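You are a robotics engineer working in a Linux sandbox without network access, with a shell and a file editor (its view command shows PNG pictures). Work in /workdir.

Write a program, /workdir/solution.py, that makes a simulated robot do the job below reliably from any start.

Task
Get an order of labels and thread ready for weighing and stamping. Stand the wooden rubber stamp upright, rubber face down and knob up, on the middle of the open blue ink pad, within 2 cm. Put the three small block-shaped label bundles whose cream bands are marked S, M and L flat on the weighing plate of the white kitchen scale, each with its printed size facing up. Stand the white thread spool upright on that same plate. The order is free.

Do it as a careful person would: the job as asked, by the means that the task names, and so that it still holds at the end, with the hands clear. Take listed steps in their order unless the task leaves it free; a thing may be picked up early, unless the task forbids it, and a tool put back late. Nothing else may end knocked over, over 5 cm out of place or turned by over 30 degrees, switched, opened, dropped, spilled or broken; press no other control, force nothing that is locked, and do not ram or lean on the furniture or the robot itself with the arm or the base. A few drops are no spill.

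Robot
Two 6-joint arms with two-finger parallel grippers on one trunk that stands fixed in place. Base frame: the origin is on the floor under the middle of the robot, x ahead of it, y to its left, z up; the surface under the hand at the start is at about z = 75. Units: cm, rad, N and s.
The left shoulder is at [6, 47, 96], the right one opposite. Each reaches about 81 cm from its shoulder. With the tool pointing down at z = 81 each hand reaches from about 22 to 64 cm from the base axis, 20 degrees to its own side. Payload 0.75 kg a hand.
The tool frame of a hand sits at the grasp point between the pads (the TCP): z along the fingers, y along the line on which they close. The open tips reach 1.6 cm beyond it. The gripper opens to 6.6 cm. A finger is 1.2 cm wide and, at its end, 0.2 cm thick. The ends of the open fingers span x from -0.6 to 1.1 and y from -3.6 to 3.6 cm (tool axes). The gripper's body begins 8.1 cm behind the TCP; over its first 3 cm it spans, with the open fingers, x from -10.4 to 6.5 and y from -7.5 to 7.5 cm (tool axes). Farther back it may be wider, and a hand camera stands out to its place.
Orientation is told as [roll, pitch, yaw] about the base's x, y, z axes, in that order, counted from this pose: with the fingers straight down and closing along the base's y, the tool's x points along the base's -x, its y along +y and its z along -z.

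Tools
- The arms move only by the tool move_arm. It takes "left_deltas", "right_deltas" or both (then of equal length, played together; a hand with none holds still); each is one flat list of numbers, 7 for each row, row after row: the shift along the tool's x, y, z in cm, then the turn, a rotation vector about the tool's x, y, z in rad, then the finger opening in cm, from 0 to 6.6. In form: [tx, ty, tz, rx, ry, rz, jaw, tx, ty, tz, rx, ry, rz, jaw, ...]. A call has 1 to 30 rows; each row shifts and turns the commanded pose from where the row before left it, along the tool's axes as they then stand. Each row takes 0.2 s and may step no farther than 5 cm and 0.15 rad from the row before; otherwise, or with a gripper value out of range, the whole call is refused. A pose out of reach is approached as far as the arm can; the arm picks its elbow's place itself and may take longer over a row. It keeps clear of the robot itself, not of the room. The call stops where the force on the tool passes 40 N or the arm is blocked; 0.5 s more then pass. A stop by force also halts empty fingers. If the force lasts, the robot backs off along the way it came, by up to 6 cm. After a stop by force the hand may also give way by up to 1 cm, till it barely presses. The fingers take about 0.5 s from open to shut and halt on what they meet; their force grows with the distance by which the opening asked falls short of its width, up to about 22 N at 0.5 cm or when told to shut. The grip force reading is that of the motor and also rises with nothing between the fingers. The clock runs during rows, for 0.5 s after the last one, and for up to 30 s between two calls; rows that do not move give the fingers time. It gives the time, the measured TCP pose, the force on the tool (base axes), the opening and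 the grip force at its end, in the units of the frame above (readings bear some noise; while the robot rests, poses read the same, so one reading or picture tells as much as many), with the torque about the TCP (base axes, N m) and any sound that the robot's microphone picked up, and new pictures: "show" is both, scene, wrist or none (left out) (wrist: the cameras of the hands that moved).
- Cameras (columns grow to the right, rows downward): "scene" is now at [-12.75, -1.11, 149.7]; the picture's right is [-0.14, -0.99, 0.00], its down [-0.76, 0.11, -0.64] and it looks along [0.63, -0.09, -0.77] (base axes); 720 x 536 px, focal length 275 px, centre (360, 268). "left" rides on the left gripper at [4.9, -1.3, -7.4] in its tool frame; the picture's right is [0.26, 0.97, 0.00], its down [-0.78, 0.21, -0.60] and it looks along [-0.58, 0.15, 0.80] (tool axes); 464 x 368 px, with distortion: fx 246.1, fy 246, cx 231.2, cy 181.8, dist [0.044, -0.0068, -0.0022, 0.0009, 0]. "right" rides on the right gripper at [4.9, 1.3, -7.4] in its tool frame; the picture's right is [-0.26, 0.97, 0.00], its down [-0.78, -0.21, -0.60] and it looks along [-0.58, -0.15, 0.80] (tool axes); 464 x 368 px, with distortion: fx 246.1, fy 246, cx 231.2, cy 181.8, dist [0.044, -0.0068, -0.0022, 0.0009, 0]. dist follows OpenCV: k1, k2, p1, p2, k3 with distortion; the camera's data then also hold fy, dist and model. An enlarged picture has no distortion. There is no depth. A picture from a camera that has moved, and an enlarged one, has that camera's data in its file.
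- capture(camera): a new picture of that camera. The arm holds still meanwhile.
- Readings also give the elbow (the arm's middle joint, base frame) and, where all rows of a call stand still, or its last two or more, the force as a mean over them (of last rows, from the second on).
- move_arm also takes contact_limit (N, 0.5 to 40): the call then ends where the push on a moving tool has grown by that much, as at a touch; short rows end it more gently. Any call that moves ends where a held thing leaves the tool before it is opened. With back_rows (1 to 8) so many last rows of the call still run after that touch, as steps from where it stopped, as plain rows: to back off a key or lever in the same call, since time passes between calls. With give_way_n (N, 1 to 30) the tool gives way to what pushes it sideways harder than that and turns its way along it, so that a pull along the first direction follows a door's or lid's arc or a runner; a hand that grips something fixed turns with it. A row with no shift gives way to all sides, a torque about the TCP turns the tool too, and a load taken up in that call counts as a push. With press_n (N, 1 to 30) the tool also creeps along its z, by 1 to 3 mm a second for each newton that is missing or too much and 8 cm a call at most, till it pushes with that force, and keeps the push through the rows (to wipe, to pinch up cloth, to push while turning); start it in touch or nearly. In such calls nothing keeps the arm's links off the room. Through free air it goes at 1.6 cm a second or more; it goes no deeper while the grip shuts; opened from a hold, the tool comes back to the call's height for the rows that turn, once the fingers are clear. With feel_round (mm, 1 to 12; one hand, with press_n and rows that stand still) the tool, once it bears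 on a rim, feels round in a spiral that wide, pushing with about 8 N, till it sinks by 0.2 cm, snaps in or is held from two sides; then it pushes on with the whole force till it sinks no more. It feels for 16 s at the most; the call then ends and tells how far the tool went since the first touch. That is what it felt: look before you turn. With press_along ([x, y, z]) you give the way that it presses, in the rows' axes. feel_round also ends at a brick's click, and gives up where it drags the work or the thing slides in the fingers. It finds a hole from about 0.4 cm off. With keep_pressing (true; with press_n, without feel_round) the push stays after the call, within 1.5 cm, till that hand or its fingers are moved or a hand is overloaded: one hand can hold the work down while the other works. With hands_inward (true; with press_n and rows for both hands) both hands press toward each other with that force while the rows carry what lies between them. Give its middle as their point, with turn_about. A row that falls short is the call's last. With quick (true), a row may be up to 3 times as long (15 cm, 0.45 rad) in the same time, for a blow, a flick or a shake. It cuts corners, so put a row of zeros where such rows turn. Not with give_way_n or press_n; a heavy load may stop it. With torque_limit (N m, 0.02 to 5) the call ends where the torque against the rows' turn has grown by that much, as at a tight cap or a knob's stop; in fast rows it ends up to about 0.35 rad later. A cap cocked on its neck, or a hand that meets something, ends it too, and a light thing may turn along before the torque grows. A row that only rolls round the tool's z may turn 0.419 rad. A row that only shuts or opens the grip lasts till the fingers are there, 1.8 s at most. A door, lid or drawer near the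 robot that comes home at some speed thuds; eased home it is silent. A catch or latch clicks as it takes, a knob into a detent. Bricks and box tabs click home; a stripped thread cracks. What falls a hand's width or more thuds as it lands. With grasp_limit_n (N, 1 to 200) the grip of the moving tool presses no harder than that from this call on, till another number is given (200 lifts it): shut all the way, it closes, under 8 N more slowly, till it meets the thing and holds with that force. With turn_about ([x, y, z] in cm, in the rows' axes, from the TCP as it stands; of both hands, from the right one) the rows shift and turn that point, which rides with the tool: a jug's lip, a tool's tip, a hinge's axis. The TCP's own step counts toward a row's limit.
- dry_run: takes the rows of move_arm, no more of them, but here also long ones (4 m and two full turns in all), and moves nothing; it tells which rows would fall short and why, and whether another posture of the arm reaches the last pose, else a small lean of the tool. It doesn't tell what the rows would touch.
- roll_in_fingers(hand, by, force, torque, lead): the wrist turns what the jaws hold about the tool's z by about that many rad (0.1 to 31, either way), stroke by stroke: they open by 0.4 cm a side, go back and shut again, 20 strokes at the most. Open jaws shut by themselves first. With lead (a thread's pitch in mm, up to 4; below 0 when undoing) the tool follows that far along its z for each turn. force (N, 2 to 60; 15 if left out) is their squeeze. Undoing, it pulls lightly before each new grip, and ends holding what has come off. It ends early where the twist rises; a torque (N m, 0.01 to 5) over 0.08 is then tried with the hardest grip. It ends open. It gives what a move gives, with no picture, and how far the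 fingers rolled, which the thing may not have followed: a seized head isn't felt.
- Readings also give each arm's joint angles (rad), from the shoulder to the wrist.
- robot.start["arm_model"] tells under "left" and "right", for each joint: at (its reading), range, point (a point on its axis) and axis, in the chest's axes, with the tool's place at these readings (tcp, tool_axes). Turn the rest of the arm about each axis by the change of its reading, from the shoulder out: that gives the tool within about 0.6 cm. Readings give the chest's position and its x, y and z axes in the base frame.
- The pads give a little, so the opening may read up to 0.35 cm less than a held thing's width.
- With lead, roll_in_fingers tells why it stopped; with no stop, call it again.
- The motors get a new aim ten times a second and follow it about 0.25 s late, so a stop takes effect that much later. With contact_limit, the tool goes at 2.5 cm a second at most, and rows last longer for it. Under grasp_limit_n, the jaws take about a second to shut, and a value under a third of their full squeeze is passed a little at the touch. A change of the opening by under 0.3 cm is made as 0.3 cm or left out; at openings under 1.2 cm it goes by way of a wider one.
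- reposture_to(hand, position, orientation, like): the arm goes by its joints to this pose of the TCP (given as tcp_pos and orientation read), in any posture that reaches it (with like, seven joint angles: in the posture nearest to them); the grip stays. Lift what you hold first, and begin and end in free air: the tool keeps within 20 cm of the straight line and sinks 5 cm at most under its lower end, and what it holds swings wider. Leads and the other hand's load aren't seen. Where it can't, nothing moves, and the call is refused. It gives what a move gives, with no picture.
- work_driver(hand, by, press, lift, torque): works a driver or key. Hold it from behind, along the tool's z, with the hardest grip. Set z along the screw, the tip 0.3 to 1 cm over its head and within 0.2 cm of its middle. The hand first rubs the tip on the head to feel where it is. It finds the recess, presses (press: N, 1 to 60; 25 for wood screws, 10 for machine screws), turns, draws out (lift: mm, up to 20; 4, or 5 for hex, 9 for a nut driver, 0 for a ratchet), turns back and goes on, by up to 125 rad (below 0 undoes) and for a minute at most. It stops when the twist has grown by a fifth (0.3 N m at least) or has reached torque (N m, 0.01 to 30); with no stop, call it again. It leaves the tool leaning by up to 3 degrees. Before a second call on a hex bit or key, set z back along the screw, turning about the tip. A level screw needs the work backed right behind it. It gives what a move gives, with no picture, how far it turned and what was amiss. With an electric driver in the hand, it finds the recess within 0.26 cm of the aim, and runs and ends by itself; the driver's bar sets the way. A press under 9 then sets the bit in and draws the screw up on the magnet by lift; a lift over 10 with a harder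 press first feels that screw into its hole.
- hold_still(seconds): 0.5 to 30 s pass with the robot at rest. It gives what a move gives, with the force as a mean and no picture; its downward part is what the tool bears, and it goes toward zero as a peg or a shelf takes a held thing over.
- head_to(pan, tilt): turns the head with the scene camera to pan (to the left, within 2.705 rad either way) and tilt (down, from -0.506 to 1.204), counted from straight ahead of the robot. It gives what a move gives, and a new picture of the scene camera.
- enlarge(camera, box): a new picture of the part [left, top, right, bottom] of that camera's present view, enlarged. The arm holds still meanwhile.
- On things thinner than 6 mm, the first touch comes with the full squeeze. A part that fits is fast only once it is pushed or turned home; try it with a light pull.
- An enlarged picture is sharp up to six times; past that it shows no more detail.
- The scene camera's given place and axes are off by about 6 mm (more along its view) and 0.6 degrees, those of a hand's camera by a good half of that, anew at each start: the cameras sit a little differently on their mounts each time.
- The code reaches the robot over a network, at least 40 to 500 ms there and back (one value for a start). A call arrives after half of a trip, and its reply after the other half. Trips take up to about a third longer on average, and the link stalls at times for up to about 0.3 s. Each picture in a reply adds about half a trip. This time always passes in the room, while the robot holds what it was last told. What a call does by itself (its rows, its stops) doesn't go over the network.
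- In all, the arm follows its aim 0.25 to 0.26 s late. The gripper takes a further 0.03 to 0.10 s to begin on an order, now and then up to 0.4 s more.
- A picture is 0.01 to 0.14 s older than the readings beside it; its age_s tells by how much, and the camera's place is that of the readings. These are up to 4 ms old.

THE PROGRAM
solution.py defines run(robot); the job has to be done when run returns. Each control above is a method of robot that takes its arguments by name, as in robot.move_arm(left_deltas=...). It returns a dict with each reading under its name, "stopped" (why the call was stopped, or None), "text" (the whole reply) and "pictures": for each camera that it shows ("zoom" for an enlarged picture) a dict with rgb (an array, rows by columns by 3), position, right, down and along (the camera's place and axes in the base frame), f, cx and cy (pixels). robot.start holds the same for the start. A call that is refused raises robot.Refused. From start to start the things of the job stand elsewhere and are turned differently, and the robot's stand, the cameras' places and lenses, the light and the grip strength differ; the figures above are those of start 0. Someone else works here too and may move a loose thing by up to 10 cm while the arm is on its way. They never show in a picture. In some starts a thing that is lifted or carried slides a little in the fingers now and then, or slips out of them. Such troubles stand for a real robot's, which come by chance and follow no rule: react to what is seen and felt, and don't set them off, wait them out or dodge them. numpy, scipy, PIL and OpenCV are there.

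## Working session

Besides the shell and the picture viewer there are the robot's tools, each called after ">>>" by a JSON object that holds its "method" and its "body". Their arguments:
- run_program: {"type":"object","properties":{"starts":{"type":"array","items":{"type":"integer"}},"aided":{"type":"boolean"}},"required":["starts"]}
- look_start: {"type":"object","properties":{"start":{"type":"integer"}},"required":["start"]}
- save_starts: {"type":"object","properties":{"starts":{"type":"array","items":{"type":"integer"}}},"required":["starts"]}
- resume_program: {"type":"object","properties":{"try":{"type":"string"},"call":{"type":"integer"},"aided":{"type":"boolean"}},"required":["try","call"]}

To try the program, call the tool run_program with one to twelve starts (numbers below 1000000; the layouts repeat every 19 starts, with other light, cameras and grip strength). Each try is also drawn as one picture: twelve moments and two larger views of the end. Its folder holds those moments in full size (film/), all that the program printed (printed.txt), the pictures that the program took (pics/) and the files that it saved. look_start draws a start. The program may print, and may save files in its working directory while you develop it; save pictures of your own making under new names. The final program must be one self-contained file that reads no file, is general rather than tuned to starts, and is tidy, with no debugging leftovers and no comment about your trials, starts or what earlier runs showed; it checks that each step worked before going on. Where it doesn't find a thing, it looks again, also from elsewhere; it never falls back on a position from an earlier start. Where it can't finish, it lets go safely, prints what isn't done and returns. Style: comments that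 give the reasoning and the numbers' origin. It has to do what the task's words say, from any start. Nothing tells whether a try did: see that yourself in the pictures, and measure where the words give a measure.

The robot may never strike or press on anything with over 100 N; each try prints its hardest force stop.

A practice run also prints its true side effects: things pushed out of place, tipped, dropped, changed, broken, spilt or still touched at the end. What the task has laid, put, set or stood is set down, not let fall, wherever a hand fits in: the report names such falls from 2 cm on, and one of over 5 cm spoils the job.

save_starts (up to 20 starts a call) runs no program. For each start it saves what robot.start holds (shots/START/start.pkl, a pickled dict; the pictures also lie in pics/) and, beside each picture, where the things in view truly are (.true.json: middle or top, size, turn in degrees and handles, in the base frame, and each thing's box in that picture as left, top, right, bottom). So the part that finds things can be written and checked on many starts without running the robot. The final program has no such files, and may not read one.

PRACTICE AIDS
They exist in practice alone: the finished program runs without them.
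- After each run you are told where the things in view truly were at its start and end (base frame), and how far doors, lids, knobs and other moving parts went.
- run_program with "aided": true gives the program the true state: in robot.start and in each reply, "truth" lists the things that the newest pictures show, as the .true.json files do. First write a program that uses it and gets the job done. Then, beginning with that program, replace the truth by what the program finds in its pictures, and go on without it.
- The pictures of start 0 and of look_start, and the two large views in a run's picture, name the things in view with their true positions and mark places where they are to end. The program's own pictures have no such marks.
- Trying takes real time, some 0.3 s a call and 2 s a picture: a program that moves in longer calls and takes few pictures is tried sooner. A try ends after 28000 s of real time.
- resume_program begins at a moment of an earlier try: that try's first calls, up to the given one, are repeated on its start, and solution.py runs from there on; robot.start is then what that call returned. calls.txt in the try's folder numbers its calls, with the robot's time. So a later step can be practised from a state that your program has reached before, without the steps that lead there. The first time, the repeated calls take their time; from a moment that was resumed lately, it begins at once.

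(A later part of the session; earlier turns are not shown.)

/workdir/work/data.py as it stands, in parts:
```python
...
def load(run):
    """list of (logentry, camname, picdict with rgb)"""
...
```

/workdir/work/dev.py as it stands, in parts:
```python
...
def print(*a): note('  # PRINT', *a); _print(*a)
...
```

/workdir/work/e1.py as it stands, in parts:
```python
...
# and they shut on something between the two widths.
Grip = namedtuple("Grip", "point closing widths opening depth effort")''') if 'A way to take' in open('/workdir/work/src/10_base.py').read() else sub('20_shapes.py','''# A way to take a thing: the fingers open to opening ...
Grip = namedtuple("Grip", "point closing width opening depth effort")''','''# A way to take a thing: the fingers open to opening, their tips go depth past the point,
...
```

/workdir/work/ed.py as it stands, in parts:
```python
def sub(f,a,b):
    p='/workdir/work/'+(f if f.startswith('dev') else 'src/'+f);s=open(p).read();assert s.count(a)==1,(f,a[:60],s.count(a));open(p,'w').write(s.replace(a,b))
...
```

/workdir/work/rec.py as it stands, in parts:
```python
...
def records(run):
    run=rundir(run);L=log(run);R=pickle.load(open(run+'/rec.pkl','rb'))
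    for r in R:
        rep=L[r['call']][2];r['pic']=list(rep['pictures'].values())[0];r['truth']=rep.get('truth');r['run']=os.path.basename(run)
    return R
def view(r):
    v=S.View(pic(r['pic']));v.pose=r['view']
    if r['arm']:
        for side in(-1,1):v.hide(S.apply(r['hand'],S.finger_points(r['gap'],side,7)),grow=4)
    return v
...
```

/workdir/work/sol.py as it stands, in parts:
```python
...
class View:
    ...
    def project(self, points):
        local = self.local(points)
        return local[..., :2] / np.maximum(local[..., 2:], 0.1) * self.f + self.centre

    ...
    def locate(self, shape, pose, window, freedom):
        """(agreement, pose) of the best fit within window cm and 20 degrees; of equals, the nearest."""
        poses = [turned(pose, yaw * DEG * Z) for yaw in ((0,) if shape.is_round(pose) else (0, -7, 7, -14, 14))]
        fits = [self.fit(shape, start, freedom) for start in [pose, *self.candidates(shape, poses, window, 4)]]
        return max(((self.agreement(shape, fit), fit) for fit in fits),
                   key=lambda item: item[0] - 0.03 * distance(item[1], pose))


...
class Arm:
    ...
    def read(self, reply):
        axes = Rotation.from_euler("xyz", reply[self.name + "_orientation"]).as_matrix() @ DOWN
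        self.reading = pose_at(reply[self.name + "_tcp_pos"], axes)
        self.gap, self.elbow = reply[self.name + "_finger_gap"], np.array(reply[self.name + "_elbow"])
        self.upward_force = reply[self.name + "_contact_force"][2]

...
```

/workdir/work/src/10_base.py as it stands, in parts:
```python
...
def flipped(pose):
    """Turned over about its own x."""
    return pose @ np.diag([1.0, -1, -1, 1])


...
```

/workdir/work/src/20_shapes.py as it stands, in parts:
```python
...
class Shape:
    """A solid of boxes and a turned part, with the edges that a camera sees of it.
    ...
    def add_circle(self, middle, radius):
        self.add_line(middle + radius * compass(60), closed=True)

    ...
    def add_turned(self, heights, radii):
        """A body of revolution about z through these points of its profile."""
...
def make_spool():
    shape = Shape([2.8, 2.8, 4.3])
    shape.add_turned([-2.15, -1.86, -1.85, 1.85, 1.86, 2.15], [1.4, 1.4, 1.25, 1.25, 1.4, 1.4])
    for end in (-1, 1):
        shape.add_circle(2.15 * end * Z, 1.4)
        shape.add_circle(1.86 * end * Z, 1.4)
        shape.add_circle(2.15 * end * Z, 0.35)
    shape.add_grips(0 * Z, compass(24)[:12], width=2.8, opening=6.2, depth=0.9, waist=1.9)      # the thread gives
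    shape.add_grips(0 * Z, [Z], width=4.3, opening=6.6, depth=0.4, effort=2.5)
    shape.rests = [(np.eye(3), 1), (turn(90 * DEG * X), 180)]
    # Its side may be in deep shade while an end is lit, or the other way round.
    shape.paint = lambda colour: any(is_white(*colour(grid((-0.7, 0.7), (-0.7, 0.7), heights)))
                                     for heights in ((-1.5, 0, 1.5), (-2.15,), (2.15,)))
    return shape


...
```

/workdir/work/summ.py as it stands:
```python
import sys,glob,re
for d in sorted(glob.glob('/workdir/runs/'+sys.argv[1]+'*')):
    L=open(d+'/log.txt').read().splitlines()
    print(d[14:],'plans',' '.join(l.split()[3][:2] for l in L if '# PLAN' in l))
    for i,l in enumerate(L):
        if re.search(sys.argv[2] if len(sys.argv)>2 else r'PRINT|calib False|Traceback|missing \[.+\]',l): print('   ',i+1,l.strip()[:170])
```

View /workdir/work/a.png

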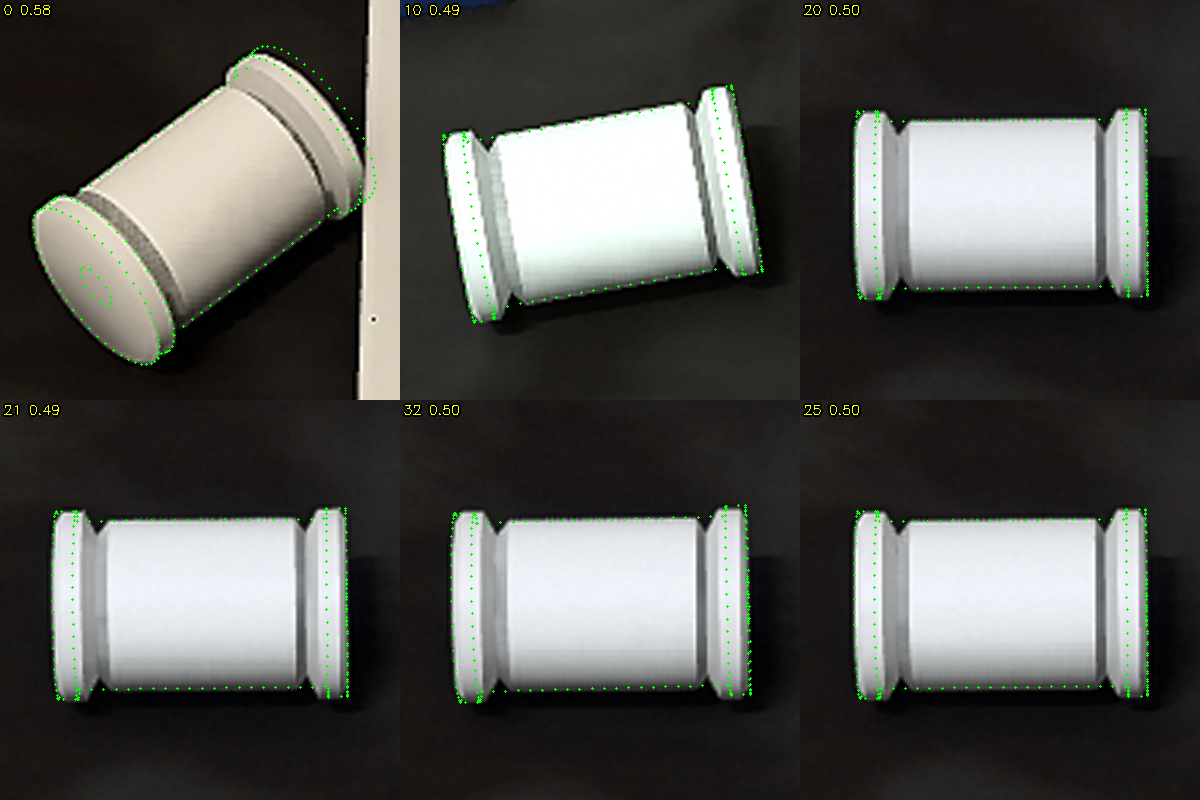

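```bash
cd /workdir; export OMP_NUM_THREADS=1; cat > work/x9.py <<'E'
import sys;sys.path.insert(0,'work')
from rec import *
from multiprocessing import Pool
def mk(kind):
    s=S.Shape([2.8,2.8,4.3])
    if kind==0: return None
    half=[(1.38,1.25),(1.52,1.07),(1.7,1.4),(2.15,1.4)] if kind!=3 else [(1.38,1.25),(1.52,1.07),(1.7,1.4),(2.05,1.4),(2.15,1.3)]
    h,r=zip(*([(-a,b) for a,b in half[::-1]]+half))
    s.add_turned(h,r)
    for e in(-1,1):
        s.add_circle((2.15 if kind!=3 else 2.12)*e*S.Z,1.4 if kind!=3 else 1.36);s.add_circle(1.7*e*S.Z,1.4)
        if kind!=2:s.add_circle(1.38*e*S.Z,1.25)
    s.add_circle(2.15*S.Z,.35)
    return s
OLD=S.SPOOL
def get():
    C=[('lie '+('hand' if r['arm'] else 'head'),r,q) for r,q in pickle.load(open('work/lying.pkl','rb'))]
    for run in sorted(glob.glob('/workdir/runs/015_*')):
        R=records(run)
        for i,r in enumerate(R):
            if r['arm']:
                p,s=r['things']['the spool']
                if 'sight' in r['who'] and r['plan'][0]=='the spool': C.append(('stand hand',r,p))
            elif 'inspect' in r['who']:
                nx=[x for x in R[i+1:] if x['things']['the spool'][1]]
                p=nx[0]['things']['the spool'][0] if nx else r['things']['the spool'][0]
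                if p is not None and not r['things']['the spool'][1] and np.linalg.norm(view(r).project(p[:3,3])-[360,268])<120: C.append(('scale head' if p[2,3]>78 else 'stand head',r,p))
            elif r['who'][1]=='survey' or r['who'][0]=='survey':
                p,s=r['things']['the spool']
                if s and i%3==0: C.append(('overview',r,p))
    return C
def one(c):
    tag,r,p=c;v=view(r);o=[];q0=None
    for k in range(4):
        sh=mk(k) or OLD;S.SPOOL=sh
        a,q=max((v.locate(sh,pp,2.0,[1,1,.3,0,0,.2] if r['arm'] else S.ON_FLOOR) for pp in ([p,S.flipped(p)] if tag[0]=='l' else [p])),key=lambda x:x[0])
        q0=q if q0 is None else q0
        o+=[a,np.linalg.norm((q-q0)[:3,3])]
    return tag,o
if __name__=='__main__':
    with Pool(2) as P: O=P.map(one,get())
    for tag in sorted({t for t,_ in O}):
        A=np.array([o for t,o in O if t==tag]);print(tag,len(A),'min',A[:,::2].min(0),'p20',np.percentile(A[:,::2],20,axis=0),'med',np.median(A[:,::2],0),'dmax',A[:,1::2].max(0))
E
python3 work/x9.py
```

```text
lie hand 23 min [0.46 0.47 0.46 0.5 ] p20 [0.55 0.61 0.61 0.63] med [0.63 0.68 0.67 0.72] dmax [0.   0.84 0.43 1.07]
lie head 35 min [0.35 0.24 0.31 0.24] p20 [0.49 0.59 0.6  0.59] med [0.51 0.62 0.65 0.61] dmax [0.   0.2  0.2  0.21]
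overview 13 min [0. 0. 0. 0.] p20 [0.84 0.78 0.81 0.77] med [0.9  0.79 0.83 0.78] dmax [0.   0.06 0.04 0.04]
scale head 12 min [0.43 0.36 0.38 0.36] p20 [0.52 0.5  0.48 0.53] med [0.54 0.54 0.53 0.56] dmax [0.   0.28 0.32 0.17]
stand hand 28 min [0.65 0.57 0.61 0.58] p20 [0.71 0.64 0.67 0.66] med [0.78 0.69 0.71 0.7 ] dmax [0.   0.29 0.2  0.22]
stand head 14 min [0.58 0.49 0.54 0.46] p20 [0.73 0.71 0.73 0.69] med [0.75 0.73 0.74 0.72] dmax [0.   0.03 0.02 0.07]
```

```bash
cd /workdir; export OMP_NUM_THREADS=1; python3 - <<'E'
s=open('work/x9.py').read()
i=s.index('def mk');j=s.index('OLD=')
s=s[:i]+'''V=[None,
 ([(1.69,1.25),(1.7,1.4),(2.15,1.4)],[(2.15,1.4),(1.7,1.4)]),
 ([(1.38,1.25),(1.52,1.07),(1.7,1.4),(2.15,1.4)],[(2.15,1.4),(1.7,1.4)]),
 ([(1.38,1.25),(1.52,1.07),(1.7,1.4),(2.15,1.4)],[(2.12,1.37),(1.73,1.4)]),
 ([(1.45,1.25),(1.75,1.4),(2.15,1.4)],[(2.12,1.37),(1.73,1.4)]),
 ([(1.38,1.25),(1.52,1.07),(1.75,1.4),(2.07,1.4),(2.15,1.3)],[(2.1,1.38),(1.75,1.4)]),
 ([(1.74,1.25),(1.75,1.4),(2.12,1.4)],[(2.12,1.38),(1.75,1.4)]),
]
def mk(kind):
    s=S.Shape([2.8,2.8,4.3])
    if kind==0: return None
    half,circ=V[kind]
    h,r=zip(*([(-a,b) for a,b in half[::-1]]+half))
    s.add_turned(h,r)
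    for e in(-1,1):
        for a,b in circ:s.add_circle(a*e*S.Z,b)
    s.add_circle(2.15*S.Z,.35)
    return s
'''+s[j:]
s=s.replace('range(4)','range(len(V))').replace(",'dmax',A[:,1::2].max(0)","")
open('work/x9.py','w').write(s)
E
python3 work/x9.py
```

```text
lie hand 23 min [0.46 0.47 0.46 0.47 0.52 0.51 0.49] p20 [0.55 0.58 0.61 0.6  0.6  0.63 0.62] med [0.63 0.65 0.67 0.68 0.69 0.71 0.7 ]
lie head 35 min [0.35 0.32 0.31 0.32 0.33 0.33 0.36] p20 [0.49 0.59 0.6  0.68 0.65 0.65 0.65] med [0.51 0.62 0.65 0.7  0.67 0.68 0.67]
overview 13 min [0. 0. 0. 0. 0. 0. 0.] p20 [0.84 0.82 0.81 0.8  0.83 0.83 0.82] med [0.9  0.89 0.83 0.83 0.88 0.86 0.88]
scale head 12 min [0.43 0.39 0.38 0.37 0.37 0.39 0.4 ] p20 [0.52 0.51 0.48 0.51 0.43 0.5  0.53] med [0.54 0.54 0.53 0.54 0.53 0.54 0.56]
stand hand 28 min [0.65 0.65 0.61 0.64 0.62 0.66 0.59] p20 [0.71 0.7  0.67 0.7  0.71 0.72 0.73] med [0.78 0.73 0.71 0.75 0.74 0.77 0.77]
stand head 14 min [0.58 0.57 0.54 0.53 0.57 0.55 0.57] p20 [0.73 0.75 0.73 0.72 0.71 0.75 0.75] med [0.75 0.77 0.74 0.75 0.74 0.78 0.78]
```

```bash
cd /workdir; export OMP_NUM_THREADS=1; python3 - <<'E'
import sys;sys.path.insert(0,'/workdir/work')
from ed import *
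sub('20_shapes.py','''    shape.add_turned([-2.15, -1.86, -1.85, 1.85, 1.86, 2.15], [1.4, 1.4, 1.25, 1.25, 1.4, 1.4])
    for end in (-1, 1):
        shape.add_circle(2.15 * end * Z, 1.4)
        shape.add_circle(1.86 * end * Z, 1.4)
        shape.add_circle(2.15 * end * Z, 0.35)
''','''    shape.add_turned([-2.12, -1.75, -1.74, 1.74, 1.75, 2.12], [1.4, 1.4, 1.25, 1.25, 1.4, 1.4])
    for height in (-2.12, -1.75, 1.75, 2.12):                        # the flanges' edges
        shape.add_circle(height * Z, 1.39)
    shape.add_circle(2.15 * Z, 0.35)                                 # the hole in its top
''')
E
work/build.sh; sed -i "s/'x' if p.grasp.width>4/'x' if p.grasp.widths[1]>4/" work/plan_test.py; grep -c widths work/plan_test.py; (time python3 work/plan_test2.py sp 0 24) 2>&1 | cut -c1-200
cat > work/dev_cfg.py <<'E'
MODES = ['drop', 'tip', 'tip']
NAMES = ['the stamp', 'the spool']
E
work/build.sh work/dev.py work/dev_drop.py work/dev_cfg.py
```

```text
1
0 (38 7 z75) 18s OK sp:l VIA e24 l5x h2 (43 12) | sp:l e19 l35 h4 (4 4)
1 (57 3 z75) 19s OK sp:l VIA e50 l35x h4 (33 -6) | sp:l e30 l35 h4 (2 4)
3 (23 13 z75) 0s OK sp:r e22 l47 h5 (2 4)
2 (38 -3 z77) 21s OK sp:r VIA e26 l5x h4 (39 -24) | sp:r e16 l35 h5 (2 4)
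4 (54 12 z75) 21s OK sp:l VIA e27 l17 h2 (47 14) | sp:l e18 l35 h4 (4 4)
5 (42 12 z75) 20s OK sp:l VIA e18 l0 h2 (33 20) | sp:l e15 l35 h4 (4 4)
7 (35 -4 z77) 0s OK sp:l e21 l35 h4 (4 4)
6 (52 -1 z77) 20s OK sp:r VIA e35 l29x h5 (41 -14) | sp:r e20 l35 h5 (4 2)
8 (26 6 z75) 18s OK sp:l VIA e20 l0 h2 (31 10) | sp:r e18 l47 h4 (4 4)
9 (55 -4 z77) 20s OK sp:r VIA e33 l29 h5 (49 -32) | sp:r e17 l47 h5 (4 4)
11 (31 22 z75) 0s OK sp:l e14 l35 h4 (4 4)
10 (37 12 z75) 19s OK sp:l VIA e21 l11 h6 (27 34) | sp:l e15 l35 h4 (4 4)
12 (38 8 z75) 19s OK sp:l VIA e23 l0 h2 (29 12) | sp:r e17 l47 h4 (4 4)
13 (27 6 z75) 20s OK sp:l VIA e22 l5x h2 (27 20) | sp:l e16 l35 h4 (2 4)
15 (51 -0 z77) 0s OK sp:l e21 l47 h4 (4 4)
14 (36 1 z75) 20s OK sp:l VIA e24 l11x h3 (39 6) | sp:r e18 l47 h4 (4 4)
16 (44 9 z75) 20s OK sp:l VIA e26 l5x h2 (39 6) | sp:r e17 l47 h4 (4 4)
17 (51 -4 z77) 19s OK sp:r VIA e35 l29 h5 (41 -24) | sp:r e16 l35 h5 (2 4)
18 (43 9 z75) 0s OK sp:r e21 l47 h4 (4 4)
19 (40 10 z75) 18s OK sp:l VIA e21 l5 h2 (43 32) | sp:l e15 l35 h4 (4 4)
20 (57 11 z75) 18s OK sp:l VIA e33 l23x h2 (27 8) | sp:r e16 l47 h4 (4 4)
22 (46 16 z75) 21s OK sp:l VIA e18 l5 h2 (39 24) | sp:l e16 l35 h4 (4 4)
21 (35 -6 z77) 21s OK sp:r VIA e22 l5 h4 (45 -24) | sp:r e17 l47 h5 (4 4)
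23 (53 11 z75) 20s OK sp:l VIA e70 l17 h3 (49 16) | sp:l e18 l35 h4 (4 4)

real	3m39.761s
user	6m53.756s
sys	0m0.419s
```

>>> {"method": "run_program", "body": {"starts": [201,202,204,205,206,207,208,209], "aided": true}}

```text
start 201: the program ran to its end; ended at 385 s after 244 calls; force stops 0; side effects: none; picture: runs/018_start201/film.png
truly, at the start (base frame, cm): rubber stamp middle [44.7, 14.2, 78.9], turned 0.0 degrees; ink pad middle [44.4, 32.4, 75.6], turned -6.0 degrees; label bundle middle [37.7, -32.6, 75.7], turned -12.0 degrees; kitchen scale pan top [40.8, -5.0, 76.8], turned -90.0 degrees; label bundle middle [32.0, -21.3, 75.7], turned 107.0 degrees; label bundle middle [43.4, -19.4, 75.7], turned -74.0 degrees; thread spool middle [23.0, 20.2, 77.1], turned 128.0 degrees; kitchen scale tare button middle [30.4, -10.5, 76.9], slid to -0.0 (shut 0.0, open 0.2); kitchen scale middle [39.0, -5.0, 75.9], turned -90.0 degrees; size label middle [53.1, -17.5, 74.9], turned 26.0 degrees; size label middle [53.1, -23.5, 74.9], turned -16.0 degrees; size label middle [53.6, -20.4, 74.9], turned 21.0 degrees; size label middle [53.2, -26.5, 74.9], turned 0.0 degrees; size label middle [53.7, -14.5, 74.9], turned 19.0 degrees; size label middle [53.8, -29.5, 74.9], turned 20.0 degrees; size label middle [57.5, -20.4, 74.9], turned -2.0 degrees
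truly, at the end (base frame, cm): rubber stamp middle [44.4, 32.4, 80.0], turned 9.0 degrees; ink pad middle [44.4, 32.4, 75.6], turned -6.0 degrees; label bundle middle [38.7, -9.1, 77.5], turned -1.0 degrees; kitchen scale pan top [40.8, -5.0, 76.8], turned -90.0 degrees; label bundle middle [37.0, -3.2, 77.5], turned 89.0 degrees; label bundle middle [44.9, -4.7, 77.5], turned -121.0 degrees; thread spool middle [40.4, -0.7, 78.9], turned 178.0 degrees; pen middle [58.7, 38.0, 75.3], turned 14.0 degrees; kitchen scale tare button middle [30.4, -10.5, 76.9], slid to -0.0 (shut 0.0, open 0.2); size label middle [57.7, -29.5, 74.9], turned -21.0 degrees; marker middle [60.6, 34.5, 75.9], turned -70.0 degrees; S and M label tub middle [66.2, 46.5, 79.0], turned -93.0 degrees; size label middle [61.3, -29.5, 74.9], turned -8.0 degrees; pink rag middle [52.0, 75.7, 75.2], its own corners [[48.3, 80.8, 75.0], [47.9, 70.6, 75.1], [51.8, 68.6, 75.4], [58.6, 80.8, 75.4]], 75% lying open; notebook middle [58.5, 27.3, 75.4], turned -158.0 degrees; size label middle [53.1, -17.5, 74.9], turned 26.0 degrees
truly, parts that move: kitchen scale tare button slides from 0 (shut) to 2 (open) mm: -0 at the start, -0 to -0 on the way, -0 at the end
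trouble: forced slip
trouble: forced slip
done

start 202: the program ran to its end; ended at 440 s after 266 calls; force stops 0; side effects: none; picture: runs/018_start202/film.png
truly, at the start (base frame, cm): rubber stamp middle [48.7, 2.9, 78.9], turned 0.0 degrees; ink pad middle [37.2, 18.4, 75.6], turned -80.0 degrees; label bundle middle [46.4, -34.8, 75.7], turned 128.0 degrees; kitchen scale pan top [45.8, -10.0, 76.8], turned -90.0 degrees; label bundle middle [39.9, -25.4, 75.7], turned 119.0 degrees; label bundle middle [34.3, -23.4, 75.7], turned 85.0 degrees; thread spool middle [27.8, 9.1, 77.1], turned -90.0 degrees; size label middle [58.2, -31.5, 74.9], turned 0.0 degrees; size label middle [58.8, -34.5, 74.9], turned 20.0 degrees; size label middle [58.1, -28.5, 74.9], turned -16.0 degrees; size label middle [62.2, -31.5, 74.9], turned -34.0 degrees; size label middle [62.7, -34.5, 74.9], turned -21.0 degrees; kitchen scale tare button middle [35.4, -15.5, 76.9], slid to -0.0 (shut 0.0, open 0.2); size label middle [62.6, -28.6, 74.9], turned 1.0 degrees; pink rag middle [57.0, 70.7, 75.2], its own corners [[53.3, 75.8, 75.0], [52.9, 65.6, 75.1], [56.8, 63.6, 75.4], [63.6, 75.8, 75.4]], 75% lying open; sorting tray middle [62.5, -27.0, 75.3], turned -90.0 degrees
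truly, at the end (base frame, cm): rubber stamp middle [37.6, 18.0, 80.0], turned -68.0 degrees; ink pad middle [37.2, 18.4, 75.6], turned -80.0 degrees; label bundle middle [43.9, -13.8, 77.5], turned 165.0 degrees; kitchen scale pan top [45.8, -10.0, 76.8], turned -90.0 degrees; label bundle middle [41.6, -8.2, 77.5], turned 105.0 degrees; label bundle middle [49.7, -9.5, 77.5], turned 60.0 degrees; thread spool middle [47.5, -5.7, 78.9], turned 122.0 degrees; kitchen scale tare button middle [35.4, -15.5, 76.9], slid to -0.0 (shut 0.0, open 0.2); size label middle [62.7, -34.5, 74.9], turned -21.0 degrees; pen middle [63.7, 33.0, 75.3], turned 14.0 degrees; pink rag middle [57.0, 70.7, 75.2], its own corners [[53.3, 75.8, 75.0], [52.9, 65.6, 75.1], [56.8, 63.6, 75.4], [63.6, 75.8, 75.4]], 75% lying open; size label middle [58.6, -25.4, 74.9], turned 21.0 degrees
truly, parts that move: kitchen scale tare button slides from 0 (shut) to 2 (open) mm: -0 at the start, -0 to -0 on the way, -0 at the end
trouble: bundle M is not where it was
trouble: forced slip
trouble: forced slip
done

start 204: the program ran to its end; ended at 406 s after 213 calls; force stops 0; side effects: none; picture: runs/018_start204/film.png
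truly, at the start (base frame, cm): rubber stamp middle [43.9, 7.9, 78.9], turned 0.0 degrees; ink pad middle [45.9, 20.1, 75.6], turned -96.0 degrees; label bundle middle [47.2, -26.5, 75.7], turned 169.0 degrees; kitchen scale pan top [45.8, -10.0, 76.8], turned -90.0 degrees; label bundle middle [32.9, -24.9, 75.7], turned -72.0 degrees; label bundle middle [35.1, -35.0, 75.7], turned -46.0 degrees; thread spool middle [28.3, -0.8, 77.1], turned 93.0 degrees; size label middle [58.1, -28.5, 74.9], turned -16.0 degrees; size label middle [58.2, -31.5, 74.9], turned 0.0 degrees; size label middle [58.6, -25.4, 74.9], turned 21.0 degrees; kitchen scale tare button middle [35.4, -15.5, 76.9], slid to -0.0 (shut 0.0, open 0.2); size label middle [58.1, -22.5, 74.9], turned 26.0 degrees; size label middle [58.8, -34.5, 74.9], turned 20.0 degrees; size label middle [58.7, -19.5, 74.9], turned 19.0 degrees; kitchen scale middle [44.0, -10.0, 75.9], turned -90.0 degrees; size label middle [62.2, -31.5, 74.9], turned -34.0 degrees
truly, at the end (base frame, cm): rubber stamp middle [46.1, 19.8, 80.0], turned 81.0 degrees; ink pad middle [45.9, 20.1, 75.6], turned -96.0 degrees; label bundle middle [43.9, -13.9, 77.5], turned -180.0 degrees; kitchen scale pan top [45.8, -10.0, 76.8], turned -90.0 degrees; label bundle middle [42.0, -5.7, 77.5], turned -90.0 degrees; label bundle middle [49.7, -13.8, 77.5], turned -90.0 degrees; thread spool middle [50.7, -5.4, 78.9], turned -97.0 degrees; kitchen scale tare button middle [35.4, -15.5, 76.9], slid to -0.0 (shut 0.0, open 0.2); size label middle [58.8, -34.5, 74.9], turned 20.0 degrees; size label middle [58.2, -31.5, 74.9], turned 0.0 degrees; size label middle [58.1, -28.5, 74.9], turned -16.0 degrees; size label middle [62.7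, -34.5, 74.9], turned -21.0 degrees; size label middle [58.6, -25.4, 74.9], turned 21.0 degrees; size label middle [62.2, -31.5, 74.9], turned -34.0 degrees; size label middle [58.1, -22.5, 74.9], turned 26.0 degrees; size label middle [62.6, -28.6, 74.9], turned 1.0 degrees
truly, parts that move: kitchen scale tare button slides from 0 (shut) to 2 (open) mm: -0 at the start, -0 to -0 on the way, -0 at the end
trouble: forced slip
trouble: forced slip
done

start 205: the program ran to its end; ended at 320 s after 180 calls; force stops 0; side effects: stamp tipped; thread spool was let fall 2 cm into its place; picture: runs/018_start205/film.png
truly, at the start (base frame, cm): rubber stamp middle [44.2, 8.8, 78.9], turned 0.0 degrees; ink pad middle [35.9, 24.1, 75.6], turned 152.0 degrees; label bundle middle [39.0, -27.4, 75.7], turned -135.0 degrees; kitchen scale pan top [45.8, -5.0, 76.8], turned -90.0 degrees; label bundle middle [27.5, -13.8, 75.7], turned -82.0 degrees; label bundle middle [30.2, -24.0, 75.7], turned 57.0 degrees; thread spool middle [47.8, 19.7, 77.1], turned -94.0 degrees; kitchen scale tare button middle [35.4, -10.5, 76.9], slid to -0.0 (shut 0.0, open 0.2); kitchen scale middle [44.0, -5.0, 75.9], turned -90.0 degrees; size label middle [58.1, -23.5, 74.9], turned -16.0 degrees; size label middle [58.1, -17.5, 74.9], turned 26.0 degrees; size label middle [58.6, -20.4, 74.9], turned 21.0 degrees; size label middle [58.2, -26.5, 74.9], turned 0.0 degrees; size label middle [58.7, -14.5, 74.9], turned 19.0 degrees; size label middle [58.8, -29.5, 74.9], turned 20.0 degrees; size label middle [62.5, -20.4, 74.9], turned -2.0 degrees
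truly, at the end (base frame, cm): rubber stamp middle [43.6, 6.7, 77.4], turned 9.0 degrees; ink pad middle [35.9, 24.1, 75.6], turned 152.0 degrees; label bundle middle [41.9, -8.7, 77.5], turned -90.0 degrees; kitchen scale pan top [45.8, -5.0, 76.8], turned -90.0 degrees; label bundle middle [48.1, -8.7, 77.5], turned -135.0 degrees; label bundle middle [42.1, -1.1, 77.5], turned 89.0 degrees; thread spool middle [49.5, -3.5, 78.9], turned -143.0 degrees; kitchen scale tare button middle [35.4, -10.5, 76.9], slid to -0.0 (shut 0.0, open 0.2)
truly, parts that move: kitchen scale tare button slides from 0 (shut) to 2 (open) mm: -0 at the start, -0 to -0 on the way, -0 at the end
trouble: forced slip
trouble: forced slip
trouble: the spool is not where it was
not done: the stamp

start 206: the program ran to its end; ended at 500 s after 269 calls; force stops 0; side effects: none; picture: runs/018_start206/film.png
truly, at the start (base frame, cm): rubber stamp middle [44.6, 5.3, 78.9], turned 0.0 degrees; ink pad middle [48.2, 17.1, 75.6], turned -9.0 degrees; label bundle middle [43.6, -30.2, 75.7], turned 91.0 degrees; kitchen scale pan top [45.8, -10.0, 76.8], turned -90.0 degrees; label bundle middle [36.3, -36.0, 75.7], turned 53.0 degrees; label bundle middle [34.2, -23.8, 75.7], turned 10.0 degrees; thread spool middle [33.2, 20.1, 77.1], turned 131.0 degrees; kitchen scale tare button middle [35.4, -15.5, 76.9], slid to -0.0 (shut 0.0, open 0.2); kitchen scale middle [44.0, -10.0, 75.9], turned -90.0 degrees; size label middle [58.1, -22.4, 74.9], turned 26.0 degrees; size label middle [58.1, -28.5, 74.9], turned -16.0 degrees; size label middle [58.6, -25.4, 74.9], turned 21.0 degrees; size label middle [58.7, -19.5, 74.9], turned 19.0 degrees; size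 label middle [58.2, -31.5, 74.9], turned 0.0 degrees; size label middle [58.8, -34.5, 74.9], turned 20.0 degrees; size label middle [62.5, -25.4, 74.9], turned -2.0 degrees
truly, at the end (base frame, cm): rubber stamp middle [48.6, 16.9, 80.0], turned -5.0 degrees; ink pad middle [48.2, 17.1, 75.6], turned -9.0 degrees; label bundle middle [42.1, -13.9, 77.5], turned 89.0 degrees; kitchen scale pan top [45.8, -10.0, 76.8], turned -90.0 degrees; label bundle middle [42.2, -5.3, 77.5], turned 90.0 degrees; label bundle middle [48.0, -13.8, 77.5], turned 31.0 degrees; thread spool middle [50.1, -5.1, 78.9], turned 63.0 degrees; kitchen scale tare button middle [35.4, -15.5, 76.9], slid to -0.0 (shut 0.0, open 0.2)
truly, parts that move: kitchen scale tare button slides from 0 (shut) to 2 (open) mm: -0 at the start, -0 to -0 on the way, -0 at the end
trouble: forced slip
trouble: forced slip
trouble: the stamp is not where it was
trouble: the left hand does not get down round the thing
done

start 207: the program ran to its end; ended at 308 s after 192 calls; force stops 0; side effects: thread spool was let fall 4 cm into its place; picture: runs/018_start207/film.png
truly, at the start (base frame, cm): rubber stamp middle [43.2, 2.5, 78.9], turned 0.0 degrees; ink pad middle [52.1, 27.9, 75.6], turned 166.0 degrees; label bundle middle [55.3, -28.2, 75.7], turned -140.0 degrees; kitchen scale pan top [50.8, -10.0, 76.8], turned -90.0 degrees; label bundle middle [35.9, -30.8, 75.7], turned 47.0 degrees; label bundle middle [37.7, -23.9, 75.7], turned -14.0 degrees; thread spool middle [41.3, 18.9, 77.1], turned 145.0 degrees; kitchen scale tare button middle [40.4, -15.5, 76.9], slid to -0.0 (shut 0.0, open 0.2); kitchen scale middle [49.0, -10.0, 75.9], turned -90.0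 degrees; size label middle [63.1, -22.4, 74.9], turned 26.0 degrees; size label middle [63.1, -28.5, 74.9], turned -16.0 degrees; size label middle [63.6, -25.4, 74.9], turned 21.0 degrees; size label middle [63.2, -31.5, 74.9], turned 0.0 degrees; size label middle [63.7, -19.5, 74.9], turned 19.0 degrees; size label middle [63.8, -34.5, 74.9], turned 20.0 degrees; size label middle [67.5, -25.4, 74.9], turned -2.0 degrees
truly, at the end (base frame, cm): rubber stamp middle [52.7, 27.6, 80.0], turned -1.0 degrees; ink pad middle [52.1, 27.9, 75.6], turned 166.0 degrees; label bundle middle [47.0, -13.7, 77.5], turned -89.0 degrees; kitchen scale pan top [50.8, -10.0, 76.8], turned -90.0 degrees; label bundle middle [53.3, -13.7, 77.5], turned 30.0 degrees; label bundle middle [48.6, -5.5, 77.5], turned 45.0 degrees; thread spool middle [53.4, -3.3, 78.9], turned 61.0 degrees
truly, parts that move: kitchen scale tare button slides from 0 (shut) to 2 (open) mm: -0 at the start, -0 to -0 on the way, -0 at the end
trouble: forced slip
trouble: forced slip
not done: the spool

start 208: the program ran to its end; ended at 431 s after 274 calls; force stops 0; side effects: none; picture: runs/018_start208/film.png
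truly, at the start (base frame, cm): rubber stamp middle [40.9, 17.7, 78.9], turned 0.0 degrees; ink pad middle [45.9, 30.0, 75.6], turned -175.0 degrees; label bundle middle [50.5, -32.8, 75.7], turned -142.0 degrees; kitchen scale pan top [45.8, -10.0, 76.8], turned -90.0 degrees; label bundle middle [34.2, -34.8, 75.7], turned -52.0 degrees; label bundle middle [41.2, -23.1, 75.7], turned -128.0 degrees; thread spool middle [47.6, 14.4, 77.1], turned 95.0 degrees; kitchen scale tare button middle [35.4, -15.5, 76.9], slid to -0.0 (shut 0.0, open 0.2); kitchen scale middle [44.0, -10.0, 75.9], turned -90.0 degrees; size label middle [58.1, -22.5, 74.9], turned 26.0 degrees; size label middle [58.7, -19.5, 74.9], turned 19.0 degrees; size label middle [58.6, -25.4, 74.9], turned 21.0 degrees; notebook middle [63.5, 22.3, 75.4], turned -158.0 degrees; size label middle [58.1, -28.5, 74.9], turned -16.0 degrees; size label middle [58.2, -31.5, 74.9], turned 0.0 degrees; size label middle [62.6, -22.4, 74.9], turned -32.0 degrees
truly, at the end (base frame, cm): rubber stamp middle [45.2, 29.0, 80.0], turned -18.0 degrees; ink pad middle [45.9, 30.0, 75.6], turned -175.0 degrees; label bundle middle [41.6, -13.7, 77.5], turned -89.0 degrees; kitchen scale pan top [45.6, -10.0, 76.8], turned -90.0 degrees; label bundle middle [47.7, -14.1, 77.5], turned -44.0 degrees; label bundle middle [41.5, -6.1, 77.5], turned -89.0 degrees; thread spool middle [48.4, -7.1, 78.9], turned 16.0 degrees; kitchen scale tare button middle [35.2, -15.6, 76.9], slid to -0.0 (shut 0.0, open 0.2); size label middle [58.1, -28.5, 74.9], turned -16.0 degrees
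truly, parts that move: kitchen scale tare button slides from 0 (shut) to 2 (open) mm: -0 at the start, -0 to -0 on the way, -0 at the end
trouble: forced slip
trouble: forced slip
trouble: the left arm stopped: stopped in row 3 (left hand): the held thing left the tool; the commanded pose is now the measured one
done

start 209: the program ran to its end; ended at 480 s after 250 calls; force stops 0; side effects: none; picture: runs/018_start209/film.png
truly, at the start (base frame, cm): rubber stamp middle [43.7, 13.8, 78.9], turned 0.0 degrees; ink pad middle [40.0, 23.5, 75.6], turned 129.0 degrees; label bundle middle [44.9, -20.8, 75.7], turned 15.0 degrees; kitchen scale pan top [40.8, -5.0, 76.8], turned -90.0 degrees; label bundle middle [36.2, -19.1, 75.7], turned 143.0 degrees; label bundle middle [26.7, -20.2, 75.7], turned 40.0 degrees; thread spool middle [30.7, 14.4, 77.1], turned 78.0 degrees; kitchen scale middle [39.0, -5.0, 75.9], turned -90.0 degrees; size label middle [53.1, -17.5, 74.9], turned 26.0 degrees; size label middle [53.6, -20.4, 74.9], turned 21.0 degrees; size label middle [53.1, -23.5, 74.9], turned -16.0 degrees; size label middle [53.7, -14.5, 74.9], turned 19.0 degrees; size label middle [53.2, -26.5, 74.9], turned 0.0 degrees; size label middle [53.8, -29.5, 74.9], turned 20.0 degrees; notebook middle [58.5, 27.3, 75.4], turned -158.0 degrees; size label middle [57.5, -20.4, 74.9], turned -2.0 degrees
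truly, at the end (base frame, cm): rubber stamp middle [40.2, 23.5, 80.0], turned -41.0 degrees; ink pad middle [40.0, 23.5, 75.6], turned 129.0 degrees; label bundle middle [37.0, -8.7, 77.5], turned 90.0 degrees; kitchen scale pan top [40.8, -5.0, 76.8], turned -90.0 degrees; label bundle middle [42.8, -9.0, 77.5], turned -165.0 degrees; label bundle middle [37.4, -0.8, 77.5], turned 90.0 degrees; thread spool middle [44.7, -3.5, 78.9], turned 139.0 degrees; size label middle [53.8, -29.5, 74.9], turned 20.0 degrees; size label middle [53.2, -26.5, 74.9], turned 0.0 degrees; pen middle [58.7, 38.0, 75.3], turned 14.0 degrees; size label middle [53.1, -23.5, 74.9], turned -16.0 degrees; size label middle [57.7, -29.5, 74.9], turned -21.0 degrees; marker middle [60.6, 34.5, 75.9], turned -70.0 degrees; kitchen scale tare button middle [30.4, -10.5, 76.9], slid to -0.0 (shut 0.0, open 0.2); size label middle [57.2, -26.5, 74.9], turned -34.0 degrees; size label middle [53.6, -20.4, 74.9], turned 21.0 degrees
truly, parts that move: kitchen scale tare button slides from 0 (shut) to 2 (open) mm: -0 at the start, -0 to -0 on the way, -0 at the end
trouble: forced slip
trouble: forced slip
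done
```

```bash
cd /workdir; python3 work/summ.py 018 'PRINT|PLAN the|missing \[.+\]' | cut -c1-200
```

```text
018_start201 plans S M L st st sp M sp
    147 # PLAN the stamp left e 0.4 lean 6 w (3.2, 3.2) from [45.39 12.92 78.9 ] yaw 1 up [ 0. -0.  1.] to [45.16 30.99 79.85] yaw 4 up [0. 0. 1.] the ink pad
    166 # PRINT SABOTAGE tip the stamp leg 0 of 5 [45.44 16.29 81.14] yaw -2 up [ 0. -0.  1.]
    175 # PRINT trouble: forced slip
    187 # PLAN the stamp left e 0.2 lean 6 w (3.2, 3.2) from [46.13 14.9  78.9 ] yaw 5 up [ 0. -0.  1.] to [45.16 30.99 79.85] yaw 4 up [0. 0. 1.] the ink pad
    229 # PLAN the spool left e 8.8 lean 18 w (1.9, 2.8) from [23.69 19.04 77.12] yaw -0 up [ 0. -0.  1.] to [43.34 -2.24 78.92] yaw 90 up [ 0. -0.  1.] the scale
    252 # PRINT SABOTAGE tip the spool leg 6 of 8 [40.83  0.38 80.56] yaw 79 up [-0. -0.  1.]
    261 # PRINT trouble: forced slip
    313 # PLAN the spool right e 7.1 lean 24 w (1.9, 2.8) from [41.4  -0.09 78.92] yaw 1 up [ 0. -0.  1.] to [41.34 -2.23 78.92] yaw -30 up [ 0. -0.  1.] the scale
    350 # PRINT done
018_start202 plans S M M L st st sp sp sp
    83 # PRINT trouble: bundle M is not where it was
    175 # PLAN the stamp left e 5.1 lean 18 w (3.2, 3.2) from [47.55  2.83 78.9 ] yaw 3 up [ 0. -0.  1.] to [35.94 18.24 79.85] yaw -69 up [-0.  0.  1.] the ink pad
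    194 # PRINT SABOTAGE tip the stamp leg 1 of 5 [43.11  8.76 80.81] yaw -29 up [ 0. -0.  1.]
    203 # PRINT trouble: forced slip
    212 # PLAN the stamp left e 1.3 lean 6 w (3.2, 3.2) from [42.61  8.65 78.9 ] yaw 155 up [ 0. -0.  1.] to [35.94 18.24 79.85] yaw 111 up [-0.  0.  1.] the ink pad
    251 # PLAN the spool right e 7.9 lean 24 w (1.9, 2.8) from [26.72  8.88 77.12] yaw -1 up [-0. -0.  1.] to [44.71 -6.08 78.92] yaw -104 up [-0.  0.  1.] the scale
    265 # PRINT SABOTAGE tip the spool leg 0 of 6 [29.73  7.37 79.31] yaw -17 up [-0.  0.  1.]
    274 # PRINT trouble: forced slip
    284 # PLAN the spool left e 30.7 lean 0 w (4.3, 4.3) from [30.26 12.24 76.4 ] yaw 172 up [-0.  1. -0.] to [31.  34.  76.4] yaw 112 up [-0.  1. -0.] None
    318 # PLAN the spool left e 22.3 lean 36 w (1.9, 2.8) from [31.   34.04 76.42] yaw 111 up [-0.  1.  0.] to [46.71 -6.06 78.92] yaw 16 up [-0.  0.  1.] the scale
    366 # PRINT done
018_start204 plans S M L st sp sp sp
    141 # PLAN the stamp left e 1.5 lean 12 w (3.2, 3.2) from [43.05  7.58 78.9 ] yaw -178 up [-0.  0.  1.] to [44.96 19.73 79.85] yaw -106 up [-0.  0.  1.] the ink pad
    163 # PRINT SABOTAGE tip the stamp leg 3 of 4 [44.95 19.7  81.59] yaw -106 up [-0.  0.  1.]
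    172 # PRINT trouble: forced slip
    179 # PLAN the spool right e 4.3 lean 18 w (1.9, 2.8) from [27.5  -1.1  77.12] yaw 1 up [ 0. -0.  1.] to [48.88 -6.27 78.92] yaw -75 up [-0.  0.  1.] the scale
    194 # PRINT SABOTAGE tip the spool leg 1 of 6 [35.78  2.49 78.76] yaw -25 up [-0.  0.  1.]
    203 # PRINT trouble: forced slip
    213 # PLAN the spool left e 24.7 lean 6 w (4.3, 4.3) from [33.37  3.18 76.4 ] yaw 62 up [ 0. -1. -0.] to [33.  16.  76.4] yaw -178 up [ 0. -1. -0.] None
    249 # PLAN the spool right e 17.4 lean 48 w (1.9, 2.8) from [32.75 16.18 76.41] yaw -176 up [ 0. -1. -0.] to [48.88 -6.27 78.92] yaw -90 up [-0.  0.  1.] the scale
    291 # PRINT done
018_start205 plans S M L st sp sp
    141 # PLAN the stamp left e 1.3 lean 12 w (3.2, 3.2) from [45.69  8.76 78.9 ] yaw -178 up [-0.  0.  1.] to [37.3  23.99 79.85] yaw 163 up [0. 0. 1.] the ink pad
    161 # PRINT SABOTAGE tip the stamp leg 0 of 5 [44.59 11.1  81.19] yaw 175 up [-0.  0.  1.]
    170 # PRINT trouble: forced slip
    179 # PLAN the spool left e 7.5 lean 24 w (1.9, 2.8) from [49.25 19.68 77.12] yaw 0 up [ 0. -0.  1.] to [51.19 -0.99 78.92] yaw -60 up [0. 0. 1.] the scale
    199 # PRINT SABOTAGE tip the spool leg 4 of 6 [51.04  2.46 82.  ] yaw -50 up [ 0. -0.  1.]
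    208 # PRINT trouble: forced slip
    216 # PLAN the spool left e 7.6 lean 30 w (1.9, 2.8) from [51.67  1.96 78.92] yaw -0 up [ 0. -0.  1.] to [51.19 -0.99 78.92] yaw -15 up [0. 0. 1.] the scale
    224 # PRINT trouble: the spool is not where it was
    261 # PRINT not done: the stamp
018_start206 plans S M L st sp st st st sp sp
    147 # PLAN the stamp left e 2.2 lean 18 w (3.2, 3.2) from [46.73  5.29 78.9 ] yaw -178 up [-0.  0.  1.] to [50.23 17.04 79.85] yaw -178 up [-0. -0.  1.] the ink pad
    167 # PRINT SABOTAGE tip the stamp leg 0 of 4 [48.13  7.71 81.21] yaw 180 up [-0.  0.  1.]
    176 # PRINT trouble: forced slip
    183 # PLAN the spool left e 14.7 lean 36 w (1.9, 2.8) from [35.15 19.93 77.12] yaw 0 up [ 0. -0.  1.] to [49.87 -5.95 78.92] yaw -60 up [ 0. -0.  1.] the scale
    202 # PRINT SABOTAGE tip the spool leg 4 of 8 [42.75  2.92 78.92] yaw -38 up [0. 0. 1.]
    211 # PRINT trouble: forced slip
    219 # PLAN the stamp left e 33.8 lean 18 w (3.2, 3.2) from [50.98  7.32 77.27] yaw -172 up [-1.   0.  -0.3] to [47.   28.   77.27] yaw -112 up [-1.   0.  -0.3] None
    223 # PRINT trouble: the stamp is not where it was
    230 # PLAN the stamp left e 3.4 lean 18 w (3.2, 3.2) from [48.85  7.07 78.9 ] yaw -175 up [-0.  0.  1.] to [50.23 17.04 79.85] yaw -178 up [-0. -0.  1.] the ink pad
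    246 # PRINT trouble: the left hand does not get down round the thing
    254 # PLAN the stamp left e 5.8 lean 24 w (3.2, 3.2) from [48.77  7.05 78.95] yaw -176 up [ 0. -0.  1.] to [50.23 17.04 79.85] yaw 172 up [-0. -0.  1.] the ink pad
    293 # PLAN the spool left e 27.1 lean 12 w (1.9, 2.8) from [46.77  2.51 76.4 ] yaw 50 up [ 0.  1. -0.] to [31.  10.  76.4] yaw 20 up [ 0.  1. -0.] None
    330 # PLAN the spool right e 14.7 lean 48 w (1.9, 2.8) from [30.24  9.68 76.4 ] yaw 20 up [0. 1. 0.] to [51.87 -5.94 78.92] yaw 90 up [ 0. -0.  1.] the scale
    373 # PRINT done
018_start207 plans S M L st st sp
    144 # PLAN the stamp left e 2.7 lean 18 w (3.2, 3.2) from [44.32  1.87 78.9 ] yaw -179 up [-0. -0.  1.] to [53.74 27.24 79.85] yaw 176 up [-0. -0.  1.] the ink pad
    166 # PRINT SABOTAGE tip the stamp leg 4 of 7 [51.32 19.72 80.74] yaw 176 up [-0.  0.  1.]
    175 # PRINT trouble: forced slip
    184 # PLAN the stamp left e 0.3 lean 6 w (3.2, 3.2) from [51.02 20.3  78.9 ] yaw 1 up [-0.  0.  1.] to [53.74 27.24 79.85] yaw -4 up [-0. -0.  1.] the ink pad
    223 # PLAN the spool left e 22.9 lean 48 w (1.9, 2.8) from [42.69 18.32 77.12] yaw 0 up [ 0. -0.  1.] to [55.61 -6.76 78.92] yaw -91 up [0. 0. 1.] the scale
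    245 # PRINT SABOTAGE tip the spool leg 5 of 7 [54.77 -2.94 83.3 ] yaw -78 up [0. 0. 1.]
    254 # PRINT trouble: forced slip
    265 # PRINT not done: the spool
018_start208 plans S M L st st sp sp sp sp
    146 # PLAN the stamp left e 0.0 lean 0 w (3.2, 3.2) from [41.23 17.98 78.9 ] yaw 2 up [0. 0. 1.] to [46.26 30.24 79.85] yaw 5 up [-0. -0.  1.] the ink pad
    169 # PRINT SABOTAGE drop the stamp leg 3 of 4 [46.23 30.27 81.52] yaw 5 up [ 0. -0.  1.]
    178 # PRINT trouble: forced slip
    187 # PLAN the stamp left e 23.8 lean 12 w (3.2, 3.2) from [44.37 20.72 76.6 ] yaw 6 up [ 0.  1. -0.] to [46.26 30.24 79.85] yaw -15 up [-0. -0.  1.] the ink pad
    228 # PLAN the spool left e 10.8 lean 30 w (1.9, 2.8) from [47.85 14.63 77.12] yaw 0 up [ 0. -0.  1.] to [47.87 -5.73 78.92] yaw -60 up [0. 0. 1.] the scale
    244 # PRINT SABOTAGE drop the spool leg 0 of 6 [48.28 11.32 80.01] yaw -10 up [ 0. -0.  1.]
    251 # PRINT trouble: forced slip
    262 # PLAN the spool left e 24.2 lean 12 w (1.9, 2.8) from [52.34  9.12 76.4 ] yaw 63 up [-0.  1. -0.] to [41.  18.  76.4] yaw -27 up [-0.  1. -0.] None
    295 # PLAN the spool left e 16.7 lean 36 w (1.9, 2.8) from [41.51 18.13 76.4 ] yaw -28 up [-0.  1. -0.] to [49.87 -5.74 78.92] yaw 15 up [0. 0. 1.] the scale
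    318 # PRINT trouble: the left arm stopped: stopped in row 3 (left hand): the held thing left the tool; the commanded pose is now the measured one
    329 # PLAN the spool left e 20.0 lean 48 w (1.9, 2.8) from [41.23 17.6  76.41] yaw -27 up [-0.  1. -0.] to [49.87 -5.74 78.92] yaw 15 up [0. 0. 1.] the scale
    378 # PRINT done
018_start209 plans S M L st st sp sp sp
    137 # PLAN the stamp left e 0.4 lean 6 w (3.2, 3.2) from [43.27 13.16 78.9 ] yaw -179 up [-0. -0.  1.] to [39.6  22.87 79.85] yaw 138 up [-0.  0.  1.] the ink pad
    158 # PRINT SABOTAGE drop the stamp leg 1 of 3 [40.79 19.62 81.64] yaw 152 up [-0. -0.  1.]
    176 # PRINT trouble: forced slip
    184 # PLAN the stamp left e 0.3 lean 0 w (3.2, 3.2) from [41.97 14.54 78.9 ] yaw 178 up [-0. -0.  1.] to [39.6  22.87 79.85] yaw 138 up [-0.  0.  1.] the ink pad
    219 # PLAN the spool left e 5.7 lean 18 w (1.9, 2.8) from [30.31 13.83 77.12] yaw 0 up [ 0. -0.  1.] to [44.23 -1.57 78.92] yaw -45 up [0. 0. 1.] the scale
    242 # PRINT SABOTAGE tip the spool leg 4 of 6 [42.02  1.05 80.6 ] yaw -38 up [ 0. -0.  1.]
    261 # PRINT trouble: forced slip
    269 # PLAN the spool left e 22.4 lean 12 w (1.9, 2.8) from [31.9  12.89 76.4 ] yaw 75 up [-0. -1.  0.] to [39.  10.  76.4] yaw 105 up [-0. -1.  0.] None
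    299 # PLAN the spool left e 18.5 lean 30 w (1.9, 2.8) from [39.24  9.87 76.41] yaw 105 up [ 0. -1.  0.] to [44.21 -3.57 78.92] yaw 165 up [0. 0. 1.] the scale
    336 # PRINT done
```

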